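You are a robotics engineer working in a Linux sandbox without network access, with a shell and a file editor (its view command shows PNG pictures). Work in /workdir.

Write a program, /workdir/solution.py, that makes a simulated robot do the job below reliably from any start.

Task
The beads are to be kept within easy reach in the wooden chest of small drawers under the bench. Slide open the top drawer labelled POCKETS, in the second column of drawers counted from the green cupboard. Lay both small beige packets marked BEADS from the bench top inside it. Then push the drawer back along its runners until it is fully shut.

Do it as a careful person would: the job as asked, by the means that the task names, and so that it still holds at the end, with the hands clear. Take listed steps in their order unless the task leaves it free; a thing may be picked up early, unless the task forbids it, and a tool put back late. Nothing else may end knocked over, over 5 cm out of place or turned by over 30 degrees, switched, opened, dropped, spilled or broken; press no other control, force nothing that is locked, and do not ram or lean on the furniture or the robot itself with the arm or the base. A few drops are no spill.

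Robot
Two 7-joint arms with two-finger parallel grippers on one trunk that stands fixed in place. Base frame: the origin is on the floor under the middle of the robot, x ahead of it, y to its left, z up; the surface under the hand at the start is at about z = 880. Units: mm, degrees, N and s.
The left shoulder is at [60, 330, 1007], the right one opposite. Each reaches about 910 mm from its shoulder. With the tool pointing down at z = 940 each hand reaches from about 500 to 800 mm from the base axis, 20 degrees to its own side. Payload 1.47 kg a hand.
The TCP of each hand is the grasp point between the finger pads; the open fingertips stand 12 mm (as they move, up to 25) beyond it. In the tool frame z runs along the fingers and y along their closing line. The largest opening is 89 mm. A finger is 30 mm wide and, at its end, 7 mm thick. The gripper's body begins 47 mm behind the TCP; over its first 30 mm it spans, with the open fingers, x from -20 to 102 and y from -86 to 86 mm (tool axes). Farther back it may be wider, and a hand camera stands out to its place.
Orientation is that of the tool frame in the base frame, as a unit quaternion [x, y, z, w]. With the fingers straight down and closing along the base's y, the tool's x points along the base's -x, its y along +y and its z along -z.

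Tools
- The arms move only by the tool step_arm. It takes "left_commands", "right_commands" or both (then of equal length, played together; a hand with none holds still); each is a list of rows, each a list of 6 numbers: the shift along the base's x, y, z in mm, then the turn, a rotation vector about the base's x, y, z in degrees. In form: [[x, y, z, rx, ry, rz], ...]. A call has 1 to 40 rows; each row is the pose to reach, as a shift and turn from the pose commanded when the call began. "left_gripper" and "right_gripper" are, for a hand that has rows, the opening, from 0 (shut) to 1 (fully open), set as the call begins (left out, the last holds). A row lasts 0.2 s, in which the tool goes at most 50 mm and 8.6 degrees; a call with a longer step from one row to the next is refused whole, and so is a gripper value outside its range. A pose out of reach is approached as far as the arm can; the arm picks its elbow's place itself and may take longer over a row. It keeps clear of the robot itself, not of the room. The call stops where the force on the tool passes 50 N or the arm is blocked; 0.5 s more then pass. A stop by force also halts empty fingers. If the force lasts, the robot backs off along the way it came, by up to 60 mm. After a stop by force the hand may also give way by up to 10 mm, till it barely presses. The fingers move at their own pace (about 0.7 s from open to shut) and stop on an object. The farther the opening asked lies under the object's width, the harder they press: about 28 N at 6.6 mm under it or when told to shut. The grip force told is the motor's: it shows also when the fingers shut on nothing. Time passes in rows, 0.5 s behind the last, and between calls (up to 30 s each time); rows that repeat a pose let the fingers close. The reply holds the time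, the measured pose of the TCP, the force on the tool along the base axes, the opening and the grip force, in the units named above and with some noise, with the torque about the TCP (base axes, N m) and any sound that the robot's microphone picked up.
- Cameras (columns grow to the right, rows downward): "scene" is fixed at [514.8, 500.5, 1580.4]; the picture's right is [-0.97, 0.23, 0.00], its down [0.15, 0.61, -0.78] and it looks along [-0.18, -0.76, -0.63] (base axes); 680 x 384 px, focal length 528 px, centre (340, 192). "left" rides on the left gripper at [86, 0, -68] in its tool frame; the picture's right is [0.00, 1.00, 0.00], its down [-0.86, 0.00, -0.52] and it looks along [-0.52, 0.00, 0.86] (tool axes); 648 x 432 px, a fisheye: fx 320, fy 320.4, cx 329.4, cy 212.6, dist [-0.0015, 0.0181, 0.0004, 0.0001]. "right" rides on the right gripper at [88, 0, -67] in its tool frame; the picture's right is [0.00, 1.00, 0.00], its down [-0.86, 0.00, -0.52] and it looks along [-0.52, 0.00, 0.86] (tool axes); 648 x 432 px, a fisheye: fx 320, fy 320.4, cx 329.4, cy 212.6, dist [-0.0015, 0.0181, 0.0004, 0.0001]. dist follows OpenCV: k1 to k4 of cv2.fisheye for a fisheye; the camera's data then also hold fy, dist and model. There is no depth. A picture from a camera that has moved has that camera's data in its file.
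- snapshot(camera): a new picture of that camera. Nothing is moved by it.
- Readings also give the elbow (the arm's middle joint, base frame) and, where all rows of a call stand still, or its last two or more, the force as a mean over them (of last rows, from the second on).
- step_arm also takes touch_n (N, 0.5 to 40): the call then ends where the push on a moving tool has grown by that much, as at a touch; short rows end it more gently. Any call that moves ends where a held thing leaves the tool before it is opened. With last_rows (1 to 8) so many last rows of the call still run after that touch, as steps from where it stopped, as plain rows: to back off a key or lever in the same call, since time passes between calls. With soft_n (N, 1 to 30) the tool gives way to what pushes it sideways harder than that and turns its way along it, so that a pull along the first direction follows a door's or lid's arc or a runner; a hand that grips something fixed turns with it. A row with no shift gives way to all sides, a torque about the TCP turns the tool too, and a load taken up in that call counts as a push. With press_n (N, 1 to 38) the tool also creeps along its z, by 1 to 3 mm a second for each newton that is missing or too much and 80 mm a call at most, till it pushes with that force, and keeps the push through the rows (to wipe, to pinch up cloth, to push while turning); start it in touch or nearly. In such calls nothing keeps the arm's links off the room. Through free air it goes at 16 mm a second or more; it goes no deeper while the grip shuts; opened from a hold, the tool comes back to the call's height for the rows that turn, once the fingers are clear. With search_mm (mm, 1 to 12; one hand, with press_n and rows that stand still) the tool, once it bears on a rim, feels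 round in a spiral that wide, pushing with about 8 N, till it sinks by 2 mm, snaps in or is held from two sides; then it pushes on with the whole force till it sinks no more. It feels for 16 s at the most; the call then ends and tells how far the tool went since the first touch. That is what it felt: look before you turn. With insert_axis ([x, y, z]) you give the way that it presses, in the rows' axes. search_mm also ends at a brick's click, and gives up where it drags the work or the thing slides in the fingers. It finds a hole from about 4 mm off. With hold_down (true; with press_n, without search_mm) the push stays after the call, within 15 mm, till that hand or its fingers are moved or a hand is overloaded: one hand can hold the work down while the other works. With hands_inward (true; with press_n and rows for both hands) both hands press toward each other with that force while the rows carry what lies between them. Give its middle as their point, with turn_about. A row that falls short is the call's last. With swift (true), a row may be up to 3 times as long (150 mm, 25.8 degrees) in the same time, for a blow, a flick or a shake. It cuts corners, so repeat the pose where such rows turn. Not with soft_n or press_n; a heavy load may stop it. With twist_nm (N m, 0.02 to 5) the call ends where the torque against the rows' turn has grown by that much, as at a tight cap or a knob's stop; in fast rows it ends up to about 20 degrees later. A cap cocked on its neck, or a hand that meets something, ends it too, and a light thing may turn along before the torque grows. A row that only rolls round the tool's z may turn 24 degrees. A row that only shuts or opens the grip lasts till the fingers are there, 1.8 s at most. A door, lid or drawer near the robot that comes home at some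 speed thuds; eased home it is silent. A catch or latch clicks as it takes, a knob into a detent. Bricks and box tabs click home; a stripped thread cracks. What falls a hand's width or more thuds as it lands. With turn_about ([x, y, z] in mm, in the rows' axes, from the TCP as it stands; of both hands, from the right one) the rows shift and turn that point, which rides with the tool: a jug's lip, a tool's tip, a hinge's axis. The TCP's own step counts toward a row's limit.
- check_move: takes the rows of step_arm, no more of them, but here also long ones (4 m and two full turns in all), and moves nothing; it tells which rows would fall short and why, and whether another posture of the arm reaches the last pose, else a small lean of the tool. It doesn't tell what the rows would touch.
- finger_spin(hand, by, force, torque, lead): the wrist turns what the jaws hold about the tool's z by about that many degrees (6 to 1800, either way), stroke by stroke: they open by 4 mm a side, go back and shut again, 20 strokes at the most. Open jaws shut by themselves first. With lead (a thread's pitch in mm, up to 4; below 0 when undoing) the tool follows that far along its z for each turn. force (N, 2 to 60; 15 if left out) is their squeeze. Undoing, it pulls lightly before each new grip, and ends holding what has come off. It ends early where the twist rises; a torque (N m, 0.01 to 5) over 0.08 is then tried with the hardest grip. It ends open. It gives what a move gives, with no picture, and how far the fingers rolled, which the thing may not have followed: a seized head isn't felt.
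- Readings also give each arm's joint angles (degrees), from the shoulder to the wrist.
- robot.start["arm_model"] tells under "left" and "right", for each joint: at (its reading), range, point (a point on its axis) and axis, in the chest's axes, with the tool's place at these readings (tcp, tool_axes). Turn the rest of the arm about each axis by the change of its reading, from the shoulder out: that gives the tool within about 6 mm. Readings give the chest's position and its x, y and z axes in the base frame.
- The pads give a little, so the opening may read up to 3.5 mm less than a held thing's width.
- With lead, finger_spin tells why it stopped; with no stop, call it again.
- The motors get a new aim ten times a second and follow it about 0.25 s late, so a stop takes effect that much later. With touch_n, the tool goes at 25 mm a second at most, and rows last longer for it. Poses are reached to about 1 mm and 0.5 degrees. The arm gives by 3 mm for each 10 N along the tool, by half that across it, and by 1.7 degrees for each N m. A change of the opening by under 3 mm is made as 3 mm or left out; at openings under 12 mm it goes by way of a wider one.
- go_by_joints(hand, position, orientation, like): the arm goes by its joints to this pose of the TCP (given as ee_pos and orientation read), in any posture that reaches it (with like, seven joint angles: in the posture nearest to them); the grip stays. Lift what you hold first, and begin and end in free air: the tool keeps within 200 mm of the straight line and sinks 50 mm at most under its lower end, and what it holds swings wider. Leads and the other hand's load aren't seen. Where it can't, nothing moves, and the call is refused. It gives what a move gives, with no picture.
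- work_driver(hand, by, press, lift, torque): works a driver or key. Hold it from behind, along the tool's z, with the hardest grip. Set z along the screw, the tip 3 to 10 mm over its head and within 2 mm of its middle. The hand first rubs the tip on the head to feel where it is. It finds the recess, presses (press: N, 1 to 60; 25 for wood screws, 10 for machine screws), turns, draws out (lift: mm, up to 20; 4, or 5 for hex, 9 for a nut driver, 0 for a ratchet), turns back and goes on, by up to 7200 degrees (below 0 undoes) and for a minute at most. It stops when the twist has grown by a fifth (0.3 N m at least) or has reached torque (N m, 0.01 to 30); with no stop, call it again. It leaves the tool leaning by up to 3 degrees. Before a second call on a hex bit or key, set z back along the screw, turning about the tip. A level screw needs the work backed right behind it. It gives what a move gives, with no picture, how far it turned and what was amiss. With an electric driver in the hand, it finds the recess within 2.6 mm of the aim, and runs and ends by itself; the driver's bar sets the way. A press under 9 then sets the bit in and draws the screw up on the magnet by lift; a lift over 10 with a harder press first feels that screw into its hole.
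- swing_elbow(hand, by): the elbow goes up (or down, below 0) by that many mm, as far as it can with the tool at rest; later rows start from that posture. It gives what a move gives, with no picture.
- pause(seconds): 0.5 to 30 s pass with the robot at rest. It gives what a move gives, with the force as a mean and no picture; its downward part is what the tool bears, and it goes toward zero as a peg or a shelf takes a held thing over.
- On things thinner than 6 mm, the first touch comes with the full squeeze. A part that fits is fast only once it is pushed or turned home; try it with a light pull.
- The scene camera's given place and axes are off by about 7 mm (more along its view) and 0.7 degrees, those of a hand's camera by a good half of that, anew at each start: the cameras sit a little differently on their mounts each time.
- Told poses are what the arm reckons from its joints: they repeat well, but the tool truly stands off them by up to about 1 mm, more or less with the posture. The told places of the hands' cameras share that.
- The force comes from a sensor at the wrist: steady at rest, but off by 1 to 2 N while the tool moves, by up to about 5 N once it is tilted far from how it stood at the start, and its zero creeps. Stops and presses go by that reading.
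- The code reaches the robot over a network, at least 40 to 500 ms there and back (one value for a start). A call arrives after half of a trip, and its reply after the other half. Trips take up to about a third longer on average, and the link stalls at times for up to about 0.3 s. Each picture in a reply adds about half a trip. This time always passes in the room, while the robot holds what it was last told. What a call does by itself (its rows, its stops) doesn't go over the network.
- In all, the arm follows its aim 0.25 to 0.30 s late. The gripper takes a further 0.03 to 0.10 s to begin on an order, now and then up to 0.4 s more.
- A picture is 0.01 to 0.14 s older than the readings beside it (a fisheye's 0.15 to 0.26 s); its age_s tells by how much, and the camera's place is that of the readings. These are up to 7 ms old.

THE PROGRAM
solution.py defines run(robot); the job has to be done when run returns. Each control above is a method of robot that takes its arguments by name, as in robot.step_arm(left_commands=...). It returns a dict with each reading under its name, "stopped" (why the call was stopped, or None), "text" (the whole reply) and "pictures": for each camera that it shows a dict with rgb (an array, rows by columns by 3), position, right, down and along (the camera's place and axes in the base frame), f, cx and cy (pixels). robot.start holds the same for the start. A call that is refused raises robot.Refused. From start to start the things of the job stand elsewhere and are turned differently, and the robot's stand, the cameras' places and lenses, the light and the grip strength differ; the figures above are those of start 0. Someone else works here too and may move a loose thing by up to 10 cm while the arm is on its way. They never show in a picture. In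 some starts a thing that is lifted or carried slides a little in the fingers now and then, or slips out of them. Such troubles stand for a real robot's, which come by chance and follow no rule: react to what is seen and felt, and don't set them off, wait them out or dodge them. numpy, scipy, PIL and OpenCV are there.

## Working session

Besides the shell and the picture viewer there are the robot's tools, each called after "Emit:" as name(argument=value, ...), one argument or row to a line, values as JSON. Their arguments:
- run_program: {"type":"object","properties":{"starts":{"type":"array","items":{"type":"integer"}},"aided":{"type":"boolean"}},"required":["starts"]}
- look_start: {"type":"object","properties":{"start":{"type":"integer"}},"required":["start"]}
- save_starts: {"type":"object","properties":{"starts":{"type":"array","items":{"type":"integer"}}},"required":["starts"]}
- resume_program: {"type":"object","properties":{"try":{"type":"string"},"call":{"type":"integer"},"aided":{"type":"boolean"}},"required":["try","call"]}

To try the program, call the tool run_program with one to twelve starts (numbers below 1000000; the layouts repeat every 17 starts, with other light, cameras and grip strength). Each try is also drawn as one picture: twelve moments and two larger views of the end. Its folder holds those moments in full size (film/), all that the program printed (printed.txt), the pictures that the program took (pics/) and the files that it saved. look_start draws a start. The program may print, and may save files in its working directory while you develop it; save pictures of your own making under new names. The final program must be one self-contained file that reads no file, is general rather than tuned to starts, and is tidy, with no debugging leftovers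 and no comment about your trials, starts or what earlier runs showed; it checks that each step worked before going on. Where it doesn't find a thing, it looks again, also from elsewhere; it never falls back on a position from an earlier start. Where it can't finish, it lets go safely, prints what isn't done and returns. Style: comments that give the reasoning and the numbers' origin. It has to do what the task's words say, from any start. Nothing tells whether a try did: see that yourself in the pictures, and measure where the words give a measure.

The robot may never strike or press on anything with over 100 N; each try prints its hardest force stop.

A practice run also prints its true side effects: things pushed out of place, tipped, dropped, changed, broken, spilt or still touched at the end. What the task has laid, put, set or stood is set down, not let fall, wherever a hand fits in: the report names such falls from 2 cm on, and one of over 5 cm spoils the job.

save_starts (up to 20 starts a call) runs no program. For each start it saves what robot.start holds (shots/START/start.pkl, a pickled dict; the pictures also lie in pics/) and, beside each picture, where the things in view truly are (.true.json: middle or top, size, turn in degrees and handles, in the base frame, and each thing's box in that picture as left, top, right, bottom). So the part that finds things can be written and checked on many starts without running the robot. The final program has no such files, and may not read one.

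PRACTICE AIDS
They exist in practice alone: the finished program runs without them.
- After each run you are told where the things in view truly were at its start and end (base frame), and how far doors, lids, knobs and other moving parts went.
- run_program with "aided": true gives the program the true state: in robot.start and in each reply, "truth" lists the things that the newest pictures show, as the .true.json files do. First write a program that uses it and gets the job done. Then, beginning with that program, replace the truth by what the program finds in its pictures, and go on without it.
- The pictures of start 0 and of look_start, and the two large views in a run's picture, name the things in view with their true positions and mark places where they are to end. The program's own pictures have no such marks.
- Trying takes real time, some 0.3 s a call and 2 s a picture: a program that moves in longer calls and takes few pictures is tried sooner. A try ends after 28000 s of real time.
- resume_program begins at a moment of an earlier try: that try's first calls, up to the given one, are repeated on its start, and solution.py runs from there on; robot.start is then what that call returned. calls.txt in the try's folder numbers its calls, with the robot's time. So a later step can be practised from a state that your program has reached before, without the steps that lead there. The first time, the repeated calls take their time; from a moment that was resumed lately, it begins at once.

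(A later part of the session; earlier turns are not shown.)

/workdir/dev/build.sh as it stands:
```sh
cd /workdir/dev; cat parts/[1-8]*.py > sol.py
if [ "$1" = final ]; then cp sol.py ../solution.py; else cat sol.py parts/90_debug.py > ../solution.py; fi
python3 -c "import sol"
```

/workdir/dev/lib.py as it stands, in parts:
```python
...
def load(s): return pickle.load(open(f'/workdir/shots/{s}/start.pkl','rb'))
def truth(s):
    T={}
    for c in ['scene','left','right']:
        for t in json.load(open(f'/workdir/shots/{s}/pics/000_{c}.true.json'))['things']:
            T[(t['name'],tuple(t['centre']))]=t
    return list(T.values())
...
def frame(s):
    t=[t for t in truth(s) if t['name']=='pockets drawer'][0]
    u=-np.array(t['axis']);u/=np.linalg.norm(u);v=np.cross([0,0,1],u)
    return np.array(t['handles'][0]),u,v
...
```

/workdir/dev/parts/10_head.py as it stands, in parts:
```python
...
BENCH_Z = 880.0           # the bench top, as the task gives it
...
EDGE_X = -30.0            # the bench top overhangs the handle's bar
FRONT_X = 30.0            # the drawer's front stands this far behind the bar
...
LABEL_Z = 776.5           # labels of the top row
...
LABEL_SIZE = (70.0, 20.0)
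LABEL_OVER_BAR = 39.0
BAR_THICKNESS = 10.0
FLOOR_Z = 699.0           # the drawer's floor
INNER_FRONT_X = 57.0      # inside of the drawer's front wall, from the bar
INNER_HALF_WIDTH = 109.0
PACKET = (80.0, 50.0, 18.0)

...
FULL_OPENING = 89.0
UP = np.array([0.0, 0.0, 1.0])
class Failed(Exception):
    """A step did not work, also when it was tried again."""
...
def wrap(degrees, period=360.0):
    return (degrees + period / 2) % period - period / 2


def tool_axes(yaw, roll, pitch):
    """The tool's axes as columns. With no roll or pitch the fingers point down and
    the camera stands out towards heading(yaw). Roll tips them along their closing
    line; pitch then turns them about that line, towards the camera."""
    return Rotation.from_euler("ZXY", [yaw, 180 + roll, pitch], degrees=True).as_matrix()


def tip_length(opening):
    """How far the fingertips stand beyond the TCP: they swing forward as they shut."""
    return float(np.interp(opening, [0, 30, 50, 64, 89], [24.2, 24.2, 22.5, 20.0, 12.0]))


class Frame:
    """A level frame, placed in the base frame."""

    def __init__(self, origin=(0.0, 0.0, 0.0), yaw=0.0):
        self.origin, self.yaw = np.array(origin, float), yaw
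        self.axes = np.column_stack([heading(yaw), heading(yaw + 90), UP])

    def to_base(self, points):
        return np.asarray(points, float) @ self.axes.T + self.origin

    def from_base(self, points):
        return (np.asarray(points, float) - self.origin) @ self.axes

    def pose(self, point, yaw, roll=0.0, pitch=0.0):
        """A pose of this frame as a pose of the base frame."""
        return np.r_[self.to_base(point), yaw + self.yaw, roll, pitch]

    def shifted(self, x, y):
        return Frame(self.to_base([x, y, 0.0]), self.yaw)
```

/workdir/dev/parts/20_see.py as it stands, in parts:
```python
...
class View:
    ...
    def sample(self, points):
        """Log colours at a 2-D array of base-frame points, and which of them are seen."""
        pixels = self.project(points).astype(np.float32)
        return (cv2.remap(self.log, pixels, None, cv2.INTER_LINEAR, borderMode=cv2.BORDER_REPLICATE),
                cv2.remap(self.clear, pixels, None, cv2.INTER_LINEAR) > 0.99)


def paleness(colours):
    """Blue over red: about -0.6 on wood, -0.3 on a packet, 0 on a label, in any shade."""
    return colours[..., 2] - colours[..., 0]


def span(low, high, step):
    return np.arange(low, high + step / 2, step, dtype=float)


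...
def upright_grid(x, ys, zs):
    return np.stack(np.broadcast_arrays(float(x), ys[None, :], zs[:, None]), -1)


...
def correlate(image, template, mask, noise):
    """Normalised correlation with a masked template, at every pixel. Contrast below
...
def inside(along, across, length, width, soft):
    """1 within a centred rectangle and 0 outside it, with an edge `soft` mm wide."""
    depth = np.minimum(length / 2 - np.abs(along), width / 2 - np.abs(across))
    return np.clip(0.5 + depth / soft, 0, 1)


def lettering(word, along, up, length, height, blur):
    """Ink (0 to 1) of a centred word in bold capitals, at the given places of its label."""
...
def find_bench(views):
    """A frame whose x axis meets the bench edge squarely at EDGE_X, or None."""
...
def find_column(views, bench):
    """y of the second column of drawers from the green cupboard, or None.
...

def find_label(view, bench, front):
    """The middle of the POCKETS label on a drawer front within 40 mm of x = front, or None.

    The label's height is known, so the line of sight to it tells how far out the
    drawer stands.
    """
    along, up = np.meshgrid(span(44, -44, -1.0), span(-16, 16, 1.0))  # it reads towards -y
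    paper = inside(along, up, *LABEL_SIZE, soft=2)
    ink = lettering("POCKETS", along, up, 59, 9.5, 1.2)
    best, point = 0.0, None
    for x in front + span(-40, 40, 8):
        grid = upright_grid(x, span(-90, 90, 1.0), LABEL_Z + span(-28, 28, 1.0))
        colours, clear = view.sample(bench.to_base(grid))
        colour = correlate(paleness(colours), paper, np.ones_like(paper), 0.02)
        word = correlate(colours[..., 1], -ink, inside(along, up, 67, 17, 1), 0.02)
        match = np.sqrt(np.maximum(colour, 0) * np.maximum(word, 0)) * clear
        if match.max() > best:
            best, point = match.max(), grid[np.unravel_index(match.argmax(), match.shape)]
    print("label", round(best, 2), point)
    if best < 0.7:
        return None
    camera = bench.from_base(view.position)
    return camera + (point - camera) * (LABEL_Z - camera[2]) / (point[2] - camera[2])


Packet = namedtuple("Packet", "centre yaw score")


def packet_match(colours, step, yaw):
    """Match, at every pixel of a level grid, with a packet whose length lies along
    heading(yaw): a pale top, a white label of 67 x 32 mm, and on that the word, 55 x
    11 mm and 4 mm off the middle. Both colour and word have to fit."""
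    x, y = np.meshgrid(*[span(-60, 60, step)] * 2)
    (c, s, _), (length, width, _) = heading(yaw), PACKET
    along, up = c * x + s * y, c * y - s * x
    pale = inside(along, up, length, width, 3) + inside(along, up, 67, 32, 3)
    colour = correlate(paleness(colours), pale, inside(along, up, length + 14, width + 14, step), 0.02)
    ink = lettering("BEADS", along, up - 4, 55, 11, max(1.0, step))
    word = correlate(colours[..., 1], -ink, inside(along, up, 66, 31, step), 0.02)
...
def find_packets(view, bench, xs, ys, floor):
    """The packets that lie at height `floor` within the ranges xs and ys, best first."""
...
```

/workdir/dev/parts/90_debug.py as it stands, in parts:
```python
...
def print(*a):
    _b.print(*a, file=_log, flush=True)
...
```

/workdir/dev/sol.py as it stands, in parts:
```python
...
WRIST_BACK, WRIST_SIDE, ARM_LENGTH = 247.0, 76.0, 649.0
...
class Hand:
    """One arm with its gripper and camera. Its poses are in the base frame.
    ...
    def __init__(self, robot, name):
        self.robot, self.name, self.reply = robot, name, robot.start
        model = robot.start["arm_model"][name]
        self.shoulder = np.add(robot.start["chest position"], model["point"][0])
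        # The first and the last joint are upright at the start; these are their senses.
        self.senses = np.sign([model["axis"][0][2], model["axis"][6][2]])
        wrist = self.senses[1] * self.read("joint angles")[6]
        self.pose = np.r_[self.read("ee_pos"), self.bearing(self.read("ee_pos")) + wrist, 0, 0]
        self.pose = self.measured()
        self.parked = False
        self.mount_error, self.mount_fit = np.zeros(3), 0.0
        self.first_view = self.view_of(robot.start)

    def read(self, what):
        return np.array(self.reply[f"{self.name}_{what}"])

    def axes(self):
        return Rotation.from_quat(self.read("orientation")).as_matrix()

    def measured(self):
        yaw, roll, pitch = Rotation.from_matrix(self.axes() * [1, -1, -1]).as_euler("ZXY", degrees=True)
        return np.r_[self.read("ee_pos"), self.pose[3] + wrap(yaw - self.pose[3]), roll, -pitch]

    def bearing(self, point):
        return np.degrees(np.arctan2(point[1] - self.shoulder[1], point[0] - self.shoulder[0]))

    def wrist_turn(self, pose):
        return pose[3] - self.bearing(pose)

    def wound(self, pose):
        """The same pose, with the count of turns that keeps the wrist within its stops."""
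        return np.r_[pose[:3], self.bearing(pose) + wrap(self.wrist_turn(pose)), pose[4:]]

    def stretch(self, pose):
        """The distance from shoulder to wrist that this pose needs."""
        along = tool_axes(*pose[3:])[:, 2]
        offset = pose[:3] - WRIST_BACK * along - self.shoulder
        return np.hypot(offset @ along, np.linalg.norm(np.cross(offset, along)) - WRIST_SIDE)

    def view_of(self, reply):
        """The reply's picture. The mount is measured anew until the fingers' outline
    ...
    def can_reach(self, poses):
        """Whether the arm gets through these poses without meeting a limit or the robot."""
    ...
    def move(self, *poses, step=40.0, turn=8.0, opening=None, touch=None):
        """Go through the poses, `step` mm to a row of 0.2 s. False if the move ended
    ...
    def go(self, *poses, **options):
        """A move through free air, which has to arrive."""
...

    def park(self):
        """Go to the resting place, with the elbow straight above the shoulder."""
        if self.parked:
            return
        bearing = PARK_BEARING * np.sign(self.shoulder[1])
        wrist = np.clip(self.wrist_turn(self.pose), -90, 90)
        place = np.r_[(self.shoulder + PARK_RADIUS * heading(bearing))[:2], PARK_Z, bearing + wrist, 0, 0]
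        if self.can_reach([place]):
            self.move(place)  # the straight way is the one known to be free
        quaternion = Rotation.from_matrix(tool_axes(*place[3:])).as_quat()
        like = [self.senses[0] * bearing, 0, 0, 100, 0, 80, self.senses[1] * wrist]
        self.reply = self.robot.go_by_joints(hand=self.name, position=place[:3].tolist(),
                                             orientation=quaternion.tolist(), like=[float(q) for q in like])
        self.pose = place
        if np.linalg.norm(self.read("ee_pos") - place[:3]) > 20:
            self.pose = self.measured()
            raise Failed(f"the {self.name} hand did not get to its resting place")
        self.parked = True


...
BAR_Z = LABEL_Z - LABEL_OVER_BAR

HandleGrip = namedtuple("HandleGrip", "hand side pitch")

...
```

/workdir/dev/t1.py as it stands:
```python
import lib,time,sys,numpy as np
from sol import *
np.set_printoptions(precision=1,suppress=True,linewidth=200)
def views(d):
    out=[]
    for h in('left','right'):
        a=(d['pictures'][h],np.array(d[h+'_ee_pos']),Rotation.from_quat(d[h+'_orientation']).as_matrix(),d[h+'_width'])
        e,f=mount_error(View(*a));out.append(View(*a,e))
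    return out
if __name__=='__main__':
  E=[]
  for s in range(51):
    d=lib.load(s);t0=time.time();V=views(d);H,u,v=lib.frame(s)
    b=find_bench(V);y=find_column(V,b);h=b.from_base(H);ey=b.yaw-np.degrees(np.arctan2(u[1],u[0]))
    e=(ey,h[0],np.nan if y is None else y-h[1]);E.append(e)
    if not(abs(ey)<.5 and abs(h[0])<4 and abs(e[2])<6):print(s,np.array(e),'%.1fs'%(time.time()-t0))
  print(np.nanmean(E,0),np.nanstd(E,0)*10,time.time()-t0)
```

View /tmp/a.png

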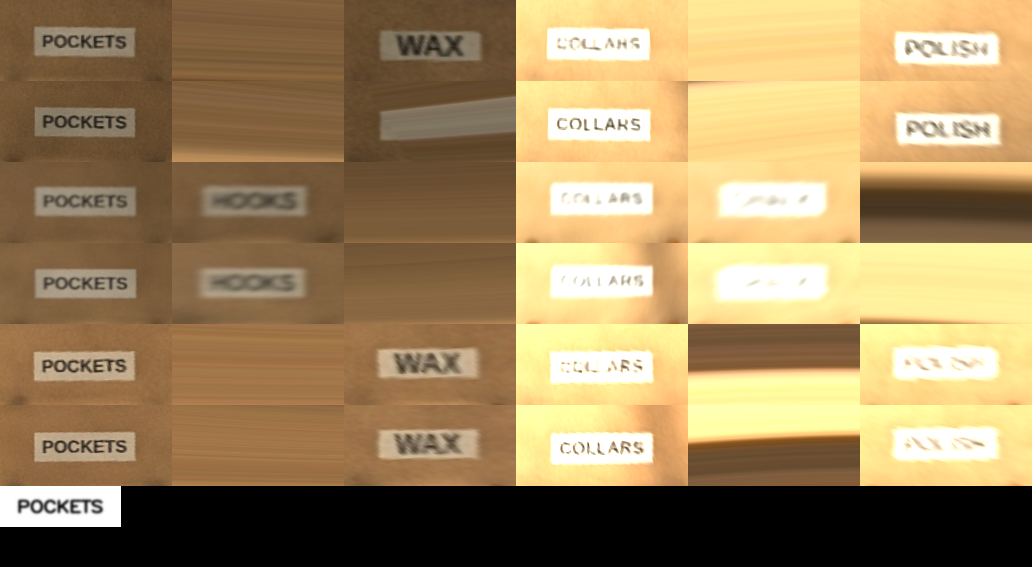

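```bash
cd /workdir/dev; python3 - <<'E'
p='parts/20_see.py';s=open(p).read()
a=s.index('def find_label');b=s.index('Packet = namedtuple')
s=s[:a]+'''def find_label(view, bench, front):
    """The middle of the POCKETS label on a drawer front within 40 mm of x = front, or None.

    The label's height is known, so the line of sight to it tells how far out the
    drawer stands.
    """
    step = 0.7
    along, up = np.meshgrid(span(42, -42, -step), span(-14, 14, step))  # it reads towards -y
    paper = inside(along, up, *LABEL_SIZE, soft=2)
    ink = lettering("POCKETS", along, up, 58.5, 9.0, 0.8)
    best, point = 0.0, None
    for x in front + span(-40, 40, 5):
        grid = upright_grid(x, span(-90, 90, step), LABEL_Z + span(-28, 28, step))
        colours, clear = view.sample(bench.to_base(grid))
        is_label = clear & (correlate(paleness(colours), paper, np.ones_like(paper), 0.02) > 0.6)
        # Only the band of the letters is compared, or any word would fit fairly well.
        match = correlate(colours[..., 1], -ink, inside(along, up, 66, 9, 1), 0.02) * is_label
        if match.max() > best:
            best, point = match.max(), grid[np.unravel_index(match.argmax(), match.shape)]
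    print("label", round(best, 2), point)
    if best < 0.55:  # POCKETS scores about 0.85, the other labels under 0.4
        return None
    camera = bench.from_base(view.position)
    return camera + (point - camera) * (LABEL_Z - camera[2]) / (point[2] - camera[2])


def is_bare(views, bench, points):
    """Which points lie beside the bench, or above wood that one of the views shows."""
    ground = bench.to_base(points * [1, 1, 0] + BENCH_Z * UP)[None]
    bare = points[:, 0] < EDGE_X + 10
    for view in views:
        colours, clear = view.sample(ground)
        # The press is grey or red: paler than wood, or with far less green.
        bare |= (clear & (paleness(colours) < -0.25) & (colours[..., 1] - colours[..., 0] > -0.45))[0]
    return bare


'''+s[b:]
open(p,'w').write(s)

p='parts/10_head.py';s=open(p).read()
s=s.replace('''LABEL_OVER_BAR = 39.0
BAR_THICKNESS = 10.0
''','''BAR_Z = 743.0
BAR_THICKNESS = 10.0
''')
s=s.replace('''INNER_HALF_WIDTH = 109.0
''','')
s=s.replace('''class Frame:''','''def fingertips(angles, opening):
    """The outer corners of both fingertips, from the TCP, for a tool at these angles."""
    corners = itertools.product((-15, 15), (-opening / 2 - 7, opening / 2 + 7), [tip_length(opening)])
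    return np.array(list(corners)) @ tool_axes(*angles).T


class Frame:''')
open(p,'w').write(s)

p='parts/30_hand.py';s=open(p).read()
s=s.replace('''    def park(self):''','''    def holds(self, width):
        """Whether the fingers press on something this wide. The pads give by up to 3.5 mm."""
        return self.read("grasp_force") > 5 and -4.5 < self.read("width") - width < 6

    def relax(self):
        """Aim at where the hand is: after a push or pull the aim lies some mm ahead of it."""
        self.move(self.measured(), step=5.0)

    def park(self):''')
s=s.replace('''        self.first_view = self.view_of(robot.start)
''','')
open(p,'w').write(s)
E
cat > parts/40_job.py <<'E'
# ----------------------------------------------------------------------------------
# The drawer
# ----------------------------------------------------------------------------------

# Round a packet the gripper's knuckles span 153 mm. They have to pass between the
# drawer's front wall and the bench edge, which are (pull - 87) mm apart.
PULL, LEAST_PULL = 275.0, 250.0
BAR_OPENING = 28.0  # 9 mm of play each side, and the upper finger still fits behind the bar
BAR_DEPTH = 10.0    # the TCP stays this short of the bar, so that the tips clear the front
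CLEAR_Z = 1020.0    # from this height on, the fingers are above all that is on the bench

HandleGrip = namedtuple("HandleGrip", "hand side pitch")


class Cell:
    """The two arms, and what they have seen of the bench."""

    def __init__(self, robot):
        self.hands = [Hand(robot, name) for name in ("left", "right")]
        self.views = [hand.view_of(robot.start) for hand in self.hands]
        self.bench = None

    def look(self, hand):
        self.views.append(hand.look())
        return self.views[-1]

    def make_way_for(self, hand):
        for other in self.hands:
            if other is not hand:
                other.park()

    def park(self):
        for hand in sorted(self.hands, key=lambda hand: hand.parked):
            hand.park()

    def locate(self):
        """Set up the bench frame, looking from further places while it is not found."""
        for turn in (None, 0, 60, -60, 120, -120):
            if turn is not None:
                self.park()
                for hand in self.hands:
                    hand.go(np.r_[hand.pose[:3], hand.bearing(hand.pose) + turn, 0, 25], opening=FULL_OPENING)
                    self.look(hand)
            bench = find_bench(self.views)
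            column = bench and find_column(self.views, bench)
            if column is not None:
                self.bench = bench.shifted(0, column)
                yield


class Drawer:
    """Finds the POCKETS drawer and moves it by its handle."""

    def __init__(self, cell):
        self.cell, self.grip, self.pulled = cell, None, 0.0

    def pose(self, pulled, back=0.0, grip=None):
        """The hand on the bar with the drawer this far out, or `back` mm short of it.

        One finger goes above the bar and one below, so the hand can turn about it.
        It slopes down by 30 degrees under the bench's overhang, and by 55 farther out,
        where a flatter hand would meet the robot's stand.
        """
        hand, side, pitch = grip or self.grip
        angles = (90.0 * side, (np.interp(pulled, [50, 200], [30, 55]) - 90) * side, pitch)
        point = np.array([-pulled, 0, BAR_Z]) - (BAR_DEPTH + back) * tool_axes(*angles)[:, 2]
        return hand.wound(self.cell.bench.pose(point, *angles))

    def way(self, start, end, grip=None):
        count = 2 + int(abs(end - start) / 40)
        return [self.pose(pulled, 0, grip) for pulled in np.linspace(start, end, count)]

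    def way_out(self, pulled, grip=None):
        """From the bar back along the fingers till the overhang is cleared, then up."""
        off = self.pose(pulled, np.interp(pulled, [0, 200], [130, 70]), grip)
        return [off, np.r_[off[:2], CLEAR_Z, off[3], 0, 0]]

    def choose_grip(self):
        """The hand and its attitude that work the whole travel most easily."""
        self.cell.park()
        options = []
        for hand in self.cell.hands:
            hand.grip(BAR_OPENING)  # the robot's check of a move goes by the present opening
            for side, pitch in itertools.product((1, -1), (0, 15, -15)):
                grip = HandleGrip(hand, side, pitch)
                way = self.way(0, PULL + 10, grip)  # the aim runs ahead of a pulling hand
                stretches = [hand.stretch(pose) for pose in way]
                # Under 230 mm from shoulder to wrist, the elbow is folded to its stop.
                margin = min(ARM_LENGTH - max(stretches), min(stretches) - 230, 60)
                turn = max(abs(hand.wrist_turn(pose)) for pose in way)
                path = self.way_out(0, grip)[::-1] + way + self.way_out(PULL, grip)
                options.append((abs(pitch) + turn / 5 - margin, grip, path))
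        for _, grip, path in sorted(options, key=lambda option: option[0]):
            if grip.hand.can_reach(path):
                print("grip", grip.hand.name, grip[1:], round(_))
                return grip
        raise Failed("neither hand can follow the handle")

    def read_label(self):
        """Come before the drawer and find its label, from nearer by if need be."""
        hand = self.grip.hand
        off, above = self.way_out(self.pulled)
        self.cell.make_way_for(hand)
        if hand.parked:
            hand.go(above, opening=BAR_OPENING)
        for pose in (off, self.pose(self.pulled, 60)):
            hand.go(pose)
            label = find_label(self.cell.look(hand), self.cell.bench, FRONT_X - self.pulled)
            if label is not None:
                return label
        return None

    def feel_front(self):
        """How far out the nearly shut drawer is, by a fingertip's touch beside the bar."""
        hand, bench = self.grip.hand, self.cell.bench
        hand.move(self.pose(0, 14), step=5.0, opening=BAR_OPENING, touch=6.0)
        if hand.move(self.pose(0, -22), step=1.0, touch=3.0):
            raise Failed("the drawer's front was not felt")
        pose = hand.measured()
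        tips = bench.from_base(pose[:3] + fingertips(pose[3:], BAR_OPENING))
        print("front felt", FRONT_X - tips[:, 0].max())
        return FRONT_X - tips[:, 0].max()

    def find(self):
        """Make sure of the drawer by its label, and put the bench frame exactly on it."""
        for _ in self.cell.locate():
            self.grip = self.choose_grip()
            label = self.read_label()
            if label is not None:
                print("label at", label)
                self.cell.bench = self.cell.bench.shifted(0, label[1])
                self.cell.bench = self.cell.bench.shifted(-self.feel_front(), 0)
                return
            self.leave()
        raise Failed("the drawer labelled POCKETS was not found")

    def take_bar(self, look=True):
        hand = self.grip.hand
        label = self.read_label() if look else None
        # The label tells the travel to about 4 mm, less well than the hand that left it.
        if label is not None and abs(FRONT_X - label[0] - self.pulled) > 6:
            self.pulled = max(FRONT_X - label[0], 0.0)
        print("take bar", label, self.pulled)
        if look:
            hand.go(self.pose(self.pulled, 35))
        hand.move(self.pose(self.pulled), step=4.0, touch=8.0)
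        hand.grip(0)
        return hand.holds(BAR_THICKNESS)

    def slide(self, to, step=15.0, touch=None):
        """Move the held bar, and note from the hand's pose where the drawer then is."""
        hand = self.grip.hand
        arrived = hand.move(*self.way(self.pulled, to)[1:], step=step, touch=touch)
        bar = hand.read("ee_pos") + BAR_DEPTH * hand.axes()[:, 2]
        self.pulled = -self.cell.bench.from_base(bar)[0]
        print("pulled", self.pulled)
        return arrived

    def let_go(self):
        self.grip.hand.relax()
        self.grip.hand.grip(BAR_OPENING)

    def leave(self):
        self.grip.hand.go(self.way_out(self.pulled)[0], step=15.0)
        self.grip.hand.go(self.way_out(self.pulled)[1])
        self.grip.hand.park()

    def open(self):
        self.find()
        hand = self.grip.hand
        for attempt in range(3):
            if self.take_bar(look=attempt > 0):
                # The arm gives under the pull; what is missing is asked for on top.
                if self.slide(PULL) and self.pulled < PULL - 8:
                    self.slide(2 * PULL - self.pulled)
            done = hand.holds(BAR_THICKNESS) and self.pulled >= LEAST_PULL
            self.let_go()
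            if done:
                return self.leave()
        raise Failed("the drawer did not come out far enough")

    def shut(self):
        hand = self.grip.hand
        self.cell.park()
        for _ in range(3):
            if self.take_bar() and self.slide(min(self.pulled, 20.0)):
                # Ease it home at 7 mm a second, till the push has grown by 12 N.
                self.slide(-30.0, step=1.5, touch=12.0)
            self.let_go()
            if self.pulled < 6:
                self.pulled = self.feel_front()
                if self.pulled < 1.0:
                    return self.leave()
        raise Failed("the drawer did not go fully home")


# ----------------------------------------------------------------------------------
# The packets
# ----------------------------------------------------------------------------------

PICK_OPENING = PACKET[1] + 16     # twice the play that the error of a close look needs
SQUEEZE = PACKET[1] - 6           # presses with about 25 N
RELEASE_OPENING = PACKET[1] + 10
TIP_GAP = 3.0                     # fingertips above the ground, with the packet on it
HOVERS = (100.0, 40.0)            # the hand looks from this far back on its way in
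LIFT = 32.0                       # clears the other packet, and a slip does no harm from there
SLOTS_Y = (50.0, -50.0)           # end to end in the 218 mm wide drawer, about 20 mm from all else
# The gripper's outermost low parts (tool frame), with 10 mm to spare: camera, the box
# opposite it, knuckles and linkage. They are low enough to meet the press (to z = 985).
LOW_PARTS = np.array([[112, 0, -66], [75, 0, -66], [-66, 0, -82],
                      *itertools.product((-20, 20), (-88, 88), [-59]),
                      *itertools.product((-20, 20), (-66, 66), [-33])], float)
TALLEST_Z = 985.0

Transfer = namedtuple("Transfer", "packet hand yaw roll pitch slot")


class Packets:
    """Takes the packets from the bench to the open drawer."""

    def __init__(self, cell, drawer):
        self.cell, self.drawer = cell, drawer
        self.loose = []    # packets last seen on the bench
        self.taken = []    # y of the places in the drawer where one was laid or seen
        self.misses = []   # transfers whose grasp did not work

    def note(self, view, xs=(EDGE_X, 400), ys=(-650, 650)):
        """Add the packets in this view to those known on the bench, and return them."""
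        found = find_packets(view, self.cell.bench, xs, ys, BENCH_Z)
        self.loose = found + [old for old in self.loose if all(apart(old, new) > 45 for new in found)]
        print("packets", [(p.centre[:2].round(1).tolist(), round(p.yaw), round(p.score, 2)) for p in found])
        return found

    def look_down(self, x, y):
        """A picture from above this place by the nearer hand, or None if it is out of reach."""
        options = []
        for hand in self.cell.hands:
            place = self.cell.bench.to_base([x, y, CLEAR_Z + 30])
            # Pitched by 25 degrees the camera looks nearly straight down, past the fingers.
            for yaw in (self.cell.bench.yaw, hand.bearing(place)):
                options.append((hand, hand.wound(np.r_[place, yaw, 0, 25])))
        options.sort(key=lambda option: max(abs(option[0].stretch(option[1]) - 480), 130) + option[0].parked)
        for hand, pose in options:
            if hand.stretch(pose) < ARM_LENGTH:
                self.cell.make_way_for(hand)
                if hand.can_reach([pose]):
                    hand.go(pose, opening=FULL_OPENING)
                    return self.cell.look(hand)
        return None

    def search_bench(self):
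        """Look along the bench, outwards from the drawer, till a packet is seen."""
        for y in (0, -250, 250, -500, 500):
            view = self.look_down(40, y)
            if view and self.note(view):
                return

    def count_in_drawer(self):
        view = self.look_down(self.slot_x() - 25, 0)
        xs = (INNER_FRONT_X - self.drawer.pulled, EDGE_X + 60)
        found = find_packets(view, self.cell.bench, xs, (-100, 100), FLOOR_Z) if view else []
        self.taken += [packet.centre[1] for packet in found]
        print("in drawer", [(p.centre[:2].round(1).tolist(), round(p.yaw), round(p.score, 2)) for p in found])
        return len(found)

    def slot_x(self):
        return (INNER_FRONT_X - self.drawer.pulled + EDGE_X) / 2

    def grasp_pose(self, transfer, back=0.0):
        """The hand across the packet's width, or `back` mm short of that."""
        angles = (transfer.yaw, transfer.roll, transfer.pitch)
        tips = fingertips(angles, PACKET[1])
        point = transfer.packet.centre - tips.mean(axis=0) * 0.7
        point[2] = BENCH_Z + TIP_GAP - tips[:, 2].min()
        return self.cell.bench.pose(point - back * tool_axes(*angles)[:, 2], *angles)

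    def way(self, transfer):
        """Poses from the grasp to the drawer's floor, always above the bench or the drawer.

        In the drawer the fingers close along its length, and the pitch is that of the
        grasp, so that the packet lies flat again. The hand is turned so that it leans
        away from the side wall; upright, its low camera is to the middle.
        """
        bench, hand, pitch = self.cell.bench, transfer.hand, transfer.pitch
        grasp = self.grasp_pose(transfer)
        x, y, z = bench.from_base(grasp[:3]) + LIFT * UP
        side = np.sign(transfer.slot) * (1 if pitch > 0 else -1)
        tips = fingertips((90 * side, 0, pitch), PACKET[1])
        slot = np.array([self.slot_x(), transfer.slot, 0]) - tips.mean(axis=0) * [0.7, 0.7, 0]
        over = hand.wound(bench.pose(slot + z * UP, 90 * side, 0, pitch))
        down = np.r_[over[:2], FLOOR_Z + TIP_GAP - tips[:, 2].min(), over[3:]]
        # The packet is drawn away from the press before it is turned. Where it leaves
        # the bench, the hand leans towards the robot to spare the arm's reach.
        front = np.r_[bench.to_base([20, y, z]), grasp[3:]]
        edge = np.r_[bench.to_base([0, np.clip(y, -70, 70), z]), over[3], -8 * side, pitch]
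        return [grasp + np.r_[LIFT * UP, 0, 0, 0], front, edge, over, down]

    def poses(self, transfer):
        return [self.grasp_pose(transfer, back) for back in (HOVERS[0], 0)] + self.way(transfer)

    def cost(self, transfer):
        """How awkward a transfer is, counted like degrees of pitch."""
        hand, bench, poses = transfer.hand, self.cell.bench, self.poses(transfer)
        stretches = [hand.stretch(pose) for pose in poses]
        if max(stretches) > ARM_LENGTH:
            return np.inf
        strain = max(max(stretches) - ARM_LENGTH + 30, 260 - min(stretches), 0)
        twist = max(max(abs(hand.wrist_turn(pose)) for pose in poses) - 130, 0)
        parts = bench.from_base(poses[1][:3] + LOW_PARTS @ tool_axes(*poses[1][3:]).T)
        crowding = max(((TALLEST_Z - parts[:, 2]) * ~is_bare(self.cell.views, bench, parts)).max(), 0)
        overlap = max([PACKET[0] - abs(transfer.slot - y) for y in self.taken] + [0])
        misses = sum(apart(miss.packet, transfer.packet) < 20 and abs(wrap(miss.yaw - transfer.yaw)) < 20
                     and abs(miss.roll - transfer.roll) + abs(miss.pitch - transfer.pitch) < 1
                     for miss in self.misses)
        # Roll costs most: it lifts one pad half off the packet's side.
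        return (abs(transfer.pitch) + 4 * abs(transfer.roll) + strain + twist / 2 + 1.5 * crowding
                + 10 * overlap + 60 * misses)

    def plan(self):
        """The easiest transfer that also leaves the other packet a slot within reach."""
        bench, options = self.cell.bench, []
        for packet, hand, flip, roll, pitch, slot in itertools.product(
                self.loose, self.cell.hands, (0, 180), (0, 8, -8), (0, 12, -12, 22, -22, 30), SLOTS_Y):
            yaw = hand.wound(bench.pose(packet.centre, packet.yaw + flip))[3] - bench.yaw
            transfer = Transfer(packet, hand, yaw, roll, pitch, slot)
            if (cost := self.cost(transfer)) < np.inf:
                options.append((cost, transfer))

        def total(option):
            cost, transfer = option
            rest = [c for c, other in options if other.packet is not transfer.packet and other.slot != transfer.slot]
            return cost + (0 if self.taken else min(rest + [300]) / 2)

        for cost, transfer in sorted(options, key=total)[:30]:
            self.cell.make_way_for(transfer.hand)
            if transfer.hand.can_reach(self.poses(transfer)):
                print("plan", round(cost), transfer.packet.centre[:2].round(), transfer.hand.name, transfer[2:])
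                return transfer
        raise Failed("no hand reaches the packet")

    def pick(self, transfer):
        """Close in on the packet and grip it. It may have been moved meanwhile, so the
        hand looks twice on its way. Returns the transfer as corrected, or None."""
        hand, planned = transfer.hand, transfer.packet
        self.loose = [packet for packet in self.loose if packet is not planned]
        x, y, _ = planned.centre
        for back in HOVERS:
            hand.go(self.grasp_pose(transfer, back), opening=PICK_OPENING)
            found = self.note(self.cell.look(hand), (x - 130, x + 130), (y - 130, y + 130))
            same = [packet for packet in found
                    if apart(packet, planned) < 15 and abs(wrap(packet.yaw - planned.yaw, 180)) < 12]
            if not same:
                break
            transfer = transfer._replace(
                packet=same[0], yaw=transfer.yaw + wrap(same[0].yaw - transfer.yaw, 180))
            self.loose = [packet for packet in self.loose if packet is not same[0]]
        else:
            hand.go(self.grasp_pose(transfer, HOVERS[-1] - 8), step=10.0)
            if hand.move(self.grasp_pose(transfer), step=3.0, touch=5.0):
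                hand.grip(SQUEEZE)
                if hand.holds(PACKET[1]):
                    return transfer
            hand.grip(PICK_OPENING)
            self.misses.append(transfer)
        hand.go(self.grasp_pose(transfer, HOVERS[0]), step=20.0)
        return None

    def lay(self, transfer):
        """Carry the held packet into the drawer and set it down there."""
        hand = transfer.hand
        lifted, front, edge, over, down = self.way(transfer)
        near = down + np.r_[20 * UP, 0, 0, 0]
        carried = (hand.move(lifted, step=10.0) and hand.move(front, edge, over, step=25.0)
                   and hand.move(near, step=5.0, touch=8.0))
        if hand.holds(PACKET[1]):
            # It may have slid in the fingers, so the floor is found by touch, at 8 mm a second.
            hand.move(np.r_[hand.pose[:2], down[2] - 6, hand.pose[3:]], step=1.6, touch=3.0)
            if carried:
                self.taken.append(transfer.slot)
        hand.grip(RELEASE_OPENING)
        hand.go(np.r_[hand.pose[:2], over[2], hand.pose[3:]], step=20.0)
        hand.move(np.r_[hand.pose[:2], CLEAR_Z - 20, hand.pose[3:]])

    def put_away(self):
        for view in self.cell.views[:2]:
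            self.note(view)
        for _ in range(10):  # two transfers, and room for misses and slips
            if not self.loose:
                self.search_bench()
            if not self.loose:
                raise Failed("two packets were not seen in the drawer, and none is left on the bench")
            transfer = self.pick(self.plan())
            if transfer:
                self.lay(transfer)
                if self.count_in_drawer() >= 2:
                    return
        raise Failed("a packet could not be kept hold of")


def apart(one, other):
    return np.linalg.norm(one.centre - other.centre)


def run(robot):
    cell = Cell(robot)
    drawer = Drawer(cell)
    drawer.open()
    Packets(cell, drawer).put_away()
    drawer.shut()
    print("Done")
E
sh build.sh
cat > t6.py <<'E'
from t1 import *
import sol,sys
class R:
    class Refused(Exception):pass
    def __init__(s,d):s.start=d
    def check_move(s,**k):return {'text':'ok'}
sol.Hand.park=lambda s:None
for s in range(17):
    d=lib.load(s);c=Cell(R(d));H,u,v=lib.frame(s);c.bench=B=Frame([H[0],H[1],0],np.degrees(np.arctan2(u[1],u[0])))
    D=Drawer(c);D.pulled=270;P=Packets(c,D)
    P.loose=[Packet(np.r_[B.from_base(t['centre'])[:2],898],t['yaw']-B.yaw,1) for t in lib.truth(s) if 'beads' in t['name']]
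    print('---',s)
    for i in range(2):
        t0=time.time();t=P.plan();P.loose=[p for p in P.loose if p is not t.packet];P.taken.append(t.slot)
        print('    ',[round(t.hand.stretch(p)) for p in P.poses(t)],[round(t.hand.wrist_turn(p)) for p in P.poses(t)],'%.1fs'%(time.time()-t0))
E
python3 t6.py 2>&1 | sed 's/np.float64//g'
```

```text
--- 0
plan 0 [  50. -153.] right ((-76.0), 0, 0, -50.0)
     [457, 412, 425, 402, 413, 385, 344] [-110, -110, -110, -112, 44, 30, 30] 0.2s
plan 12 [ 24. -45.] right ((56.0), 0, 12, 50.0)
     [427, 403, 415, 413, 390, 415, 386] [11, 10, 10, 10, 43, 25, 25] 0.1s
--- 1
plan 0 [  36. -298.] right ((73.0), 0, 0, -50.0)
     [571, 536, 546, 532, 616, 578, 552] [48, 48, 48, 47, 46, 37, 37] 0.2s
plan 70 [101.  17.] left ((-131.0), 0, 0, 50.0)
     [586, 552, 561, 486, 432, 355, 309] [-122, -122, -122, -121, -79, -81, -81] 0.1s
--- 2
plan 51 [ 88. -86.] left ((-13.99999999999999), 8, 0, 50.0)
     [623, 588, 597, 540, 476, 367, 320] [10, 9, 9, 12, -65, -74, -74] 0.2s
plan 70 [24. 68.] left ((30.999999999999986), 0, 0, -50.0)
     [518, 479, 490, 486, 432, 399, 359] [41, 41, 41, 41, 101, 119, 119] 0.1s
--- 3
plan 0 [ 33. -95.] left ((88.0), 0, 0, -50.0)
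     [571, 536, 545, 534, 474, 399, 359] [114, 114, 114, 114, 115, 119, 119] 0.2s
plan 42 [ 173. -281.] right ((-14.000000000000021), 0, 22, 50.0)
     [561, 564, 571, 444, 523, 535, 520] [-34, -32, -32, -37, 49, 35, 35] 0.1s
--- 4
plan 0 [ 66. -54.] left ((-77.0), 0, 0, 50.0)
     [542, 505, 515, 475, 426, 324, 273] [-54, -54, -54, -52, -64, -71, -71] 0.2s
plan 12 [  86. -236.] left ((25.999999999999993), 0, 12, -50.0)
     [607, 584, 592, 548, 410, 333, 292] [64, 63, 63, 66, -63, -58, -58] 0.1s
--- 5
plan 12 [84. 59.] left ((10.0), 0, 12, 50.0)
     [502, 484, 494, 438, 448, 383, 339] [21, 20, 20, 21, 102, 107, 107] 0.2s
plan 31 [  97. -275.] right ((15.99999999999999), 0, 0, -50.0)
     [613, 580, 589, 521, 582, 541, 512] [-5, -5, -5, -7, 49, 40, 40] 0.1s
--- 6
plan 0 [  14. -141.] left ((14.999999999999993), 0, 0, 50.0)
     [615, 582, 591, 596, 517, 407, 368] [43, 43, 43, 43, -67, -76, -76] 0.2s
plan 0 [   5. -306.] right ((87.99999999999999), 0, 0, -50.0)
     [568, 532, 542, 555, 618, 573, 546] [69, 69, 69, 69, 52, 44, 44] 0.1s
--- 7
plan 0 [ 29. -22.] left ((-52.999999999999986), 0, 0, 50.0)
     [501, 460, 471, 464, 413, 324, 273] [-32, -32, -32, -32, -68, -71, -71] 0.2s
plan 0 [  23. -157.] left ((84.0), 0, 0, -50.0)
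     [552, 515, 525, 522, 433, 361, 316] [118, 118, 118, 118, 117, 123, 123] 0.1s
--- 8
plan 12 [  19. -280.] left ((-88.0), 0, 12, 50.0)
     [603, 585, 593, 594, 499, 382, 339] [-49, -48, -48, -48, 115, 107, 107] 0.2s
plan 37 [ 116. -288.] right ((16.000000000000014), 0, 0, -50.0)
     [625, 593, 602, 516, 582, 541, 512] [-3, -3, -3, -6, 49, 40, 40] 0.1s
--- 9
plan 0 [   9. -239.] left ((-12.000000000000028), 0, 0, 50.0)
     [595, 561, 570, 579, 455, 355, 309] [23, 23, 23, 22, -70, -81, -81] 0.2s
plan 30 [101. -31.] left ((16.000000000000004), 0, 30, -50.0)
     [434, 446, 453, 388, 418, 336, 311] [32, 30, 30, 32, -74, -68, -68] 0.1s
--- 10
plan 62 [  17. -136.] right ((115.00000000000003), -8, 30, 50.0)
     [532, 510, 518, 519, 480, 474, 465] [89, 85, 85, 85, 53, 38, 38] 0.2s
plan 83 [ 141. -298.] right ((7.000000000000011), 0, 0, -50.0)
     [632, 600, 609, 498, 551, 506, 475] [-6, -6, -6, -9, 53, 43, 43] 0.1s
--- 11
plan 12 [   9. -179.] right ((119.0), 0, -12, -50.0)
     [346, 284, 301, 310, 355, 337, 280] [91, 94, 94, 95, 50, 32, 32] 0.2s
plan 83 [  11. -284.] right ((-6.000000000000057), 0, 0, 50.0)
     [330, 264, 283, 290, 318, 365, 321] [-11, -11, -11, -11, -130, -156, -156] 0.1s
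--- 12
plan 12 [13. 33.] right ((94.0), 0, 12, 50.0)
     [402, 367, 380, 384, 345, 315, 276] [47, 45, 45, 46, 40, 25, 25] 0.2s
plan 12 [  43. -224.] right ((81.0), 0, -12, -50.0)
     [389, 325, 341, 323, 355, 337, 281] [63, 66, 66, 65, 50, 32, 32] 0.1s
--- 13
plan 0 [  58. -195.] right ((-21.0), 0, 0, -50.0)
     [572, 536, 546, 529, 619, 619, 594] [-81, -81, -81, -85, 20, 10, 10] 0.1s
plan 22 [ 4. -6.] right ((65.99999999999999), 0, 22, 50.0)
     [572, 583, 590, 596, 584, 615, 605] [-6, -5, -5, -4, 19, 9, 9] 0.1s
--- 14
plan 0 [  64. -228.] right ((27.0), 0, 0, -50.0)
     [602, 569, 578, 540, 582, 541, 513] [1, 1, 1, -1, 49, 40, 40] 0.2s
plan 122 [ 186. -342.] right ((86.0), 0, 22, 50.0)
     [640, 619, 626, 468, 523, 535, 521] [77, 74, 74, 70, 49, 35, 35] 0.1s
--- 15
plan 0 [  62. -135.] left ((-150.0), 0, 0, 50.0)
     [595, 561, 571, 538, 458, 340, 292] [-116, -116, -116, -114, -58, -64, -64] 0.1s
plan 20 [ 172. -303.] right ((-108.0), 0, 0, -50.0)
     [614, 582, 590, 453, 515, 475, 442] [-121, -121, -121, -125, 50, 39, 39] 0.1s
--- 16
plan 0 [44. -6.] left ((-101.0), 0, 0, 50.0)
     [551, 514, 524, 503, 451, 365, 320] [-84, -84, -84, -83, -72, -74, -74] 0.2s
plan 0 [  34. -280.] right ((69.0), 0, 0, -50.0)
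     [558, 522, 532, 520, 582, 541, 513] [47, 47, 47, 46, 49, 40, 40] 0.1s
```

```bash
cd /workdir/dev; python3 - <<'E'
p='parts/20_see.py';s=open(p).read()
a=s.index('def is_bare');b=s.index('Packet = namedtuple')
s=s[:a]+'''def is_covered(views, bench, points):
    """Which points lie above a part of the bench that was seen, but never as bare wood."""
    ground = bench.to_base(points * [1, 1, 0] + BENCH_Z * UP)[None]
    seen, bare = False, points[:, 0] < EDGE_X + 10
    for view in views:
        (colours,), (clear,) = view.sample(ground)
        # The press is grey or red: paler than wood, or with far less green.
        wood = (paleness(colours) < -0.25) & (colours[:, 1] - colours[:, 0] > -0.45)
        seen, bare = seen | clear, bare | (clear & wood)
    return seen & ~bare


'''+s[b:]
open(p,'w').write(s)
p='parts/40_job.py';s=open(p).read()
s=s.replace('''        crowding = max(((TALLEST_Z - parts[:, 2]) * ~is_bare(self.cell.views, bench, parts)).max(), 0)
''','''        crowding = np.clip(TALLEST_Z - parts[:, 2], 0, 12) @ is_covered(self.cell.views, bench, parts)
''')
s=s.replace('(abs(transfer.pitch) + 4 * abs(transfer.roll) + strain','(transfer.pitch ** 2 / 12 + 6 * abs(transfer.roll) + strain')
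s=s.replace('''        x, y, _ = planned.centre
''','''        (x, y, _), cost = planned.centre, self.cost(transfer)
''')
s=s.replace('''            if not same:
                break
''','''            if not same or self.cost(transfer) > cost + 15:  # moved, or seen to be hemmed in
                break
''')
open(p,'w').write(s)
E
sh build.sh; python3 t6.py 2>&1 | sed 's/np.float64//g' | grep -v "^   " | paste - - - | sed 's/\.[0-9]\{6,\}//g'
```

```text
--- 0	plan 0 [ 24. -45.] right ((56.0), 0, 0, -50.0)	plan 12 [  50. -153.] right ((-76.0), 0, 12, 50.0)
--- 1	plan 0 [101.  17.] left ((-131.0), 0, 0, 50.0)	plan 0 [  36. -298.] right ((73.0), 0, 0, -50.0)
--- 2	plan 0 [24. 68.] left ((30), 0, 0, 50.0)	plan 12 [ 88. -86.] left ((-13), 0, 12, -50.0)
--- 3	plan 0 [ 33. -95.] left ((88.0), 0, 0, -50.0)	plan 48 [ 173. -281.] right ((-14), 0, 12, 50.0)
--- 4	plan 0 [ 66. -54.] left ((-77.0), 0, 0, 50.0)	plan 12 [  86. -236.] left ((25), 0, 12, -50.0)
--- 5	plan 12 [84. 59.] left ((10.0), 0, 12, 50.0)	plan 36 [  97. -275.] right ((15), 0, 0, -50.0)
--- 6	plan 0 [  14. -141.] left ((14), 0, 0, 50.0)	plan 0 [   5. -306.] right ((87), 0, 0, -50.0)
--- 7	plan 0 [ 29. -22.] left ((-52), 0, 0, 50.0)	plan 0 [  23. -157.] left ((84.0), 0, 0, -50.0)
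--- 8	plan 12 [  19. -280.] left ((-88.0), 0, 12, 50.0)	plan 24 [ 116. -288.] right ((16), 0, 0, -50.0)
--- 9	plan 0 [   9. -239.] left ((-12), 0, 0, 50.0)	plan 0 [101. -31.] left ((16), 0, 0, -50.0)
--- 10	plan 0 [  17. -136.] left ((-65.0), 0, 0, -50.0)	plan 48 [ 141. -298.] right ((7), 0, 12, 50.0)
--- 11	plan 12 [   9. -179.] right ((119.0), 0, 12, 50.0)	plan 66 [  11. -284.] right ((-6), 0, -12, -50.0)
--- 12	plan 12 [13. 33.] right ((94.0), 0, 12, 50.0)	plan 12 [  43. -224.] right ((81.0), 0, -12, -50.0)
--- 13	plan 0 [  58. -195.] right ((-21.0), 0, 0, -50.0)	plan 40 [ 4. -6.] right ((65), 0, 22, 50.0)
--- 14	plan 0 [  64. -228.] right ((27.0), 0, 0, -50.0)	plan 96 [ 186. -342.] right ((86.0), -8, 12, 50.0)
--- 15	plan 0 [  62. -135.] left ((-150.0), 0, 0, 50.0)	plan 18 [ 172. -303.] right ((71), 0, 0, -50.0)
--- 16	plan 0 [44. -6.] left ((-101.0), 0, 0, 50.0)	plan 0 [  34. -280.] right ((69.0), 0, 0, -50.0)
```

Emit:
run_program(
  starts=[2,15,12],
  aided=true,
)

```text
start 2: the program crashed; ended at 53 s after 24 calls; force stops 0; side effects: none; picture: runs/010_start2/film.png
truly, at the start (base frame, mm): pockets drawer middle [755.0, 169.0, 732.0], slid to 0.0 (shut 0.0, open 328.0); sealed beads packet middle [584.0, 237.0, 889.0], turned 31.0 degrees; sealed beads packet middle [648.0, 83.0, 889.0], turned -14.0 degrees; heat press power key middle [750.0, 20.0, 967.0], slid to -0.0 (shut 0.0, open 3.0); transfer film middle [640.0, 540.0, 880.0], turned -90.0 degrees; transfer film middle [640.0, 640.0, 880.0], turned -90.0 degrees
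truly, at the end (base frame, mm): pockets drawer middle [488.0, 169.0, 732.0], slid to 267.5 (shut 0.0, open 328.0); sealed beads packet middle [584.0, 237.0, 889.0], turned 31.0 degrees; pockets drawer inside top [548.0, 169.0, 699.0], turned -90.0 degrees; sealed beads packet middle [648.0, 83.0, 889.0], turned -14.0 degrees; snap fastener middle [620.0, 770.0, 883.0], turned 180.0 degrees; transfer film middle [640.0, 640.0, 880.0], turned -90.0 degrees; transfer film middle [640.0, 540.0, 880.0], turned -90.0 degrees
truly, parts that move: pockets drawer slides from 0 (shut) to 328 (open) mm: 0 at the start, 0 to 267.5 on the way, 267.5 at the end; heat press power key slides from 0 (shut) to 3 (open) mm: -0 at the start, -0 to -0 on the way, -0 at the end; collars drawer slides from 0 (shut) to 328 (open) mm: 0 at the start, 0 to 0 on the way, 0 at the end; wax drawer slides from 0 (shut) to 328 (open) mm: 0 at the start, 0 to 0 on the way, 0 at the end; hooks drawer slides from 0 (shut) to 328 (open) mm: 0 at the start, 0 to 0 on the way, 0 at the end; chalk drawer slides from 0 (shut) to 328 (open) mm: 0 at the start, 0 to 0 on the way, 0 at the end; polish drawer slides from 0 (shut) to 328 (open) mm: 0 at the start, 0 to 0 on the way, 0 at the end; cuffs drawer slides from 0 (shut) to 328 (open) mm: 0 at the start, 0 to 0 on the way, 0 at the end
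Traceback (most recent call last):
  File "solution.py", line 967, in run
    _run(_Spy(robot))
    ~~~~^^^^^^^^^^^^^
  File "solution.py", line 937, in run
    drawer.open()
    ~~~~~~~~~~~^^
  File "solution.py", line 709, in open
    return self.leave()
           ~~~~~~~~~~^^
  File "solution.py", line 695, in leave
    self.grip.hand.go(self.way_out(self.pulled)[1])
    ~~~~~~~~~~~~~~~~~^^^^^^^^^^^^^^^^^^^^^^^^^^^^^^
  File "solution.py", line 488, in go
    raise Failed(f"the {self.name} hand did not get there: {self.reply['stopped'] or 'out of reach'}")
<run_path>.Failed: the right hand did not get there: out of reach

start 15: the program crashed; ended at 295 s after 165 calls; force stops 0; side effects: none; picture: runs/010_start15/film.png
truly, at the start (base frame, mm): pockets drawer middle [705.0, 119.0, 732.0], slid to 0.0 (shut 0.0, open 328.0); sealed beads packet middle [572.0, -16.0, 889.0], turned -150.0 degrees; sealed beads packet middle [682.0, -184.0, 889.0], turned -108.0 degrees; stiff felt sleeve middle [590.0, -330.0, 882.0], turned -90.0 degrees; heat press power key middle [700.0, -30.0, 967.0], slid to -0.0 (shut 0.0, open 3.0); transfer film middle [590.0, 490.0, 880.0], turned -90.0 degrees; heat press platen middle [840.0, 180.0, 1139.0], turned to 0.0 degrees (shut 42.0, open 0.0)
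truly, at the end (base frame, mm): pockets drawer middle [436.0, 119.0, 732.0], slid to 269.1 (shut 0.0, open 328.0); sealed beads packet middle [572.0, -16.0, 889.0], turned -150.0 degrees; sealed beads packet middle [389.0, 70.0, 708.0], turned -90.0 degrees; wax drawer middle [705.0, -142.0, 732.0], slid to 0.0 (shut 0.0, open 328.0); stiff felt sleeve middle [590.0, -330.0, 882.0], turned -90.0 degrees; heat press platen middle [840.0, 180.0, 1139.0], turned to 0.0 degrees (shut 42.0, open 0.0); heat press middle [880.0, 120.0, 960.0], turned -90.0 degrees; stiff felt sleeve middle [590.0, -550.0, 882.0], turned -90.0 degrees; dusty loafer middle [590.0, -880.0, 922.0], turned 180.0 degrees
truly, parts that move: pockets drawer slides from 0 (shut) to 328 (open) mm: 0 at the start, 0 to 269.1 on the way, 269.1 at the end; heat press power key slides from 0 (shut) to 3 (open) mm: -0 at the start, -0 to -0 on the way, -0 at the end; heat press platen turns from 42 (shut) to 0 (open) degrees: 0 at the start, 0 to 0 on the way, 0 at the end; collars drawer slides from 0 (shut) to 328 (open) mm: 0 at the start, 0 to 0 on the way, 0 at the end; wax drawer slides from 0 (shut) to 328 (open) mm: 0 at the start, 0 to 0 on the way, 0 at the end; hooks drawer slides from 0 (shut) to 328 (open) mm: 0 at the start, 0 to 0 on the way, 0 at the end; polish drawer slides from 0 (shut) to 328 (open) mm: 0 at the start, 0 to 0 on the way, 0 at the end; chalk drawer slides from 0 (shut) to 328 (open) mm: 0 at the start, 0 to 0 on the way, 0 at the end
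Traceback (most recent call last):
  File "solution.py", line 967, in run
    _run(_Spy(robot))
    ~~~~^^^^^^^^^^^^^
  File "solution.py", line 938, in run
    Packets(cell, drawer).put_away()
    ~~~~~~~~~~~~~~~~~~~~~~~~~~~~~~^^
  File "solution.py", line 927, in put_away
    raise Failed("a packet could not be kept hold of")
<run_path>.Failed: a packet could not be kept hold of

start 12: the program crashed; ended at 277 s after 160 calls; force stops 0; side effects: none; picture: runs/010_start12/film.png
truly, at the start (base frame, mm): pockets drawer middle [618.0, -450.0, 732.0], slid to 0.0 (shut 0.0, open 328.0); sealed beads packet middle [513.0, -298.0, 889.0], turned 49.0 degrees; sealed beads packet middle [352.0, -501.0, 889.0], turned 36.0 degrees; heat press power key middle [509.0, -552.0, 967.0], slid to -0.0 (shut 0.0, open 3.0); heat press heat dial middle [580.0, -622.0, 975.0], turned to 60.0 degrees (shut 0.0, open 120.0); heat press platen middle [756.0, -502.0, 1139.0], turned to 0.0 degrees (shut 42.0, open 0.0); stiff felt sleeve middle [219.0, -686.0, 882.0], turned -135.0 degrees; heat press middle [742.0, -573.0, 960.0], turned -135.0 degrees; wax drawer middle [434.0, -634.0, 732.0], slid to 0.0 (shut 0.0, open 328.0)
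truly, at the end (base frame, mm): pockets drawer middle [427.0, -259.0, 732.0], slid to 270.1 (shut 0.0, open 328.0); sealed beads packet middle [513.0, -298.0, 889.0], turned 49.0 degrees; pockets drawer inside top [469.0, -301.0, 699.0], turned -135.0 degrees; sealed beads packet middle [432.0, -188.0, 708.0], turned 45.0 degrees; heat press platen middle [756.0, -502.0, 1139.0], turned to 0.0 degrees (shut 42.0, open 0.0); heat press heat dial middle [580.0, -622.0, 975.0], turned to 60.0 degrees (shut 0.0, open 120.0); heat press middle [742.0, -573.0, 960.0], turned -135.0 degrees; hooks drawer middle [803.0, -266.0, 732.0], slid to 0.0 (shut 0.0, open 328.0)
truly, parts that move: pockets drawer slides from 0 (shut) to 328 (open) mm: 0 at the start, 0 to 270.1 on the way, 270.1 at the end; heat press power key slides from 0 (shut) to 3 (open) mm: -0 at the start, -0 to -0 on the way, -0 at the end; heat press heat dial turns from 0 (shut) to 120 (open) degrees: 60 at the start, 60 to 60 on the way, 60 at the end; heat press platen turns from 42 (shut) to 0 (open) degrees: 0 at the start, 0 to 0 on the way, 0 at the end; wax drawer slides from 0 (shut) to 328 (open) mm: 0 at the start, 0 to 0 on the way, 0 at the end; collars drawer slides from 0 (shut) to 328 (open) mm: 0 at the start, 0 to 0 on the way, 0 at the end; hooks drawer slides from 0 (shut) to 328 (open) mm: 0 at the start, 0 to 0 on the way, 0 at the end; chalk drawer slides from 0 (shut) to 328 (open) mm: 0 at the start, 0 to 0 on the way, 0 at the end
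Traceback (most recent call last):
  File "solution.py", line 967, in run
    _run(_Spy(robot))
    ~~~~^^^^^^^^^^^^^
  File "solution.py", line 938, in run
    Packets(cell, drawer).put_away()
    ~~~~~~~~~~~~~~~~~~~~~~~~~~~~~~^^
  File "solution.py", line 927, in put_away
    raise Failed("a packet could not be kept hold of")
<run_path>.Failed: a packet could not be kept hold of
```

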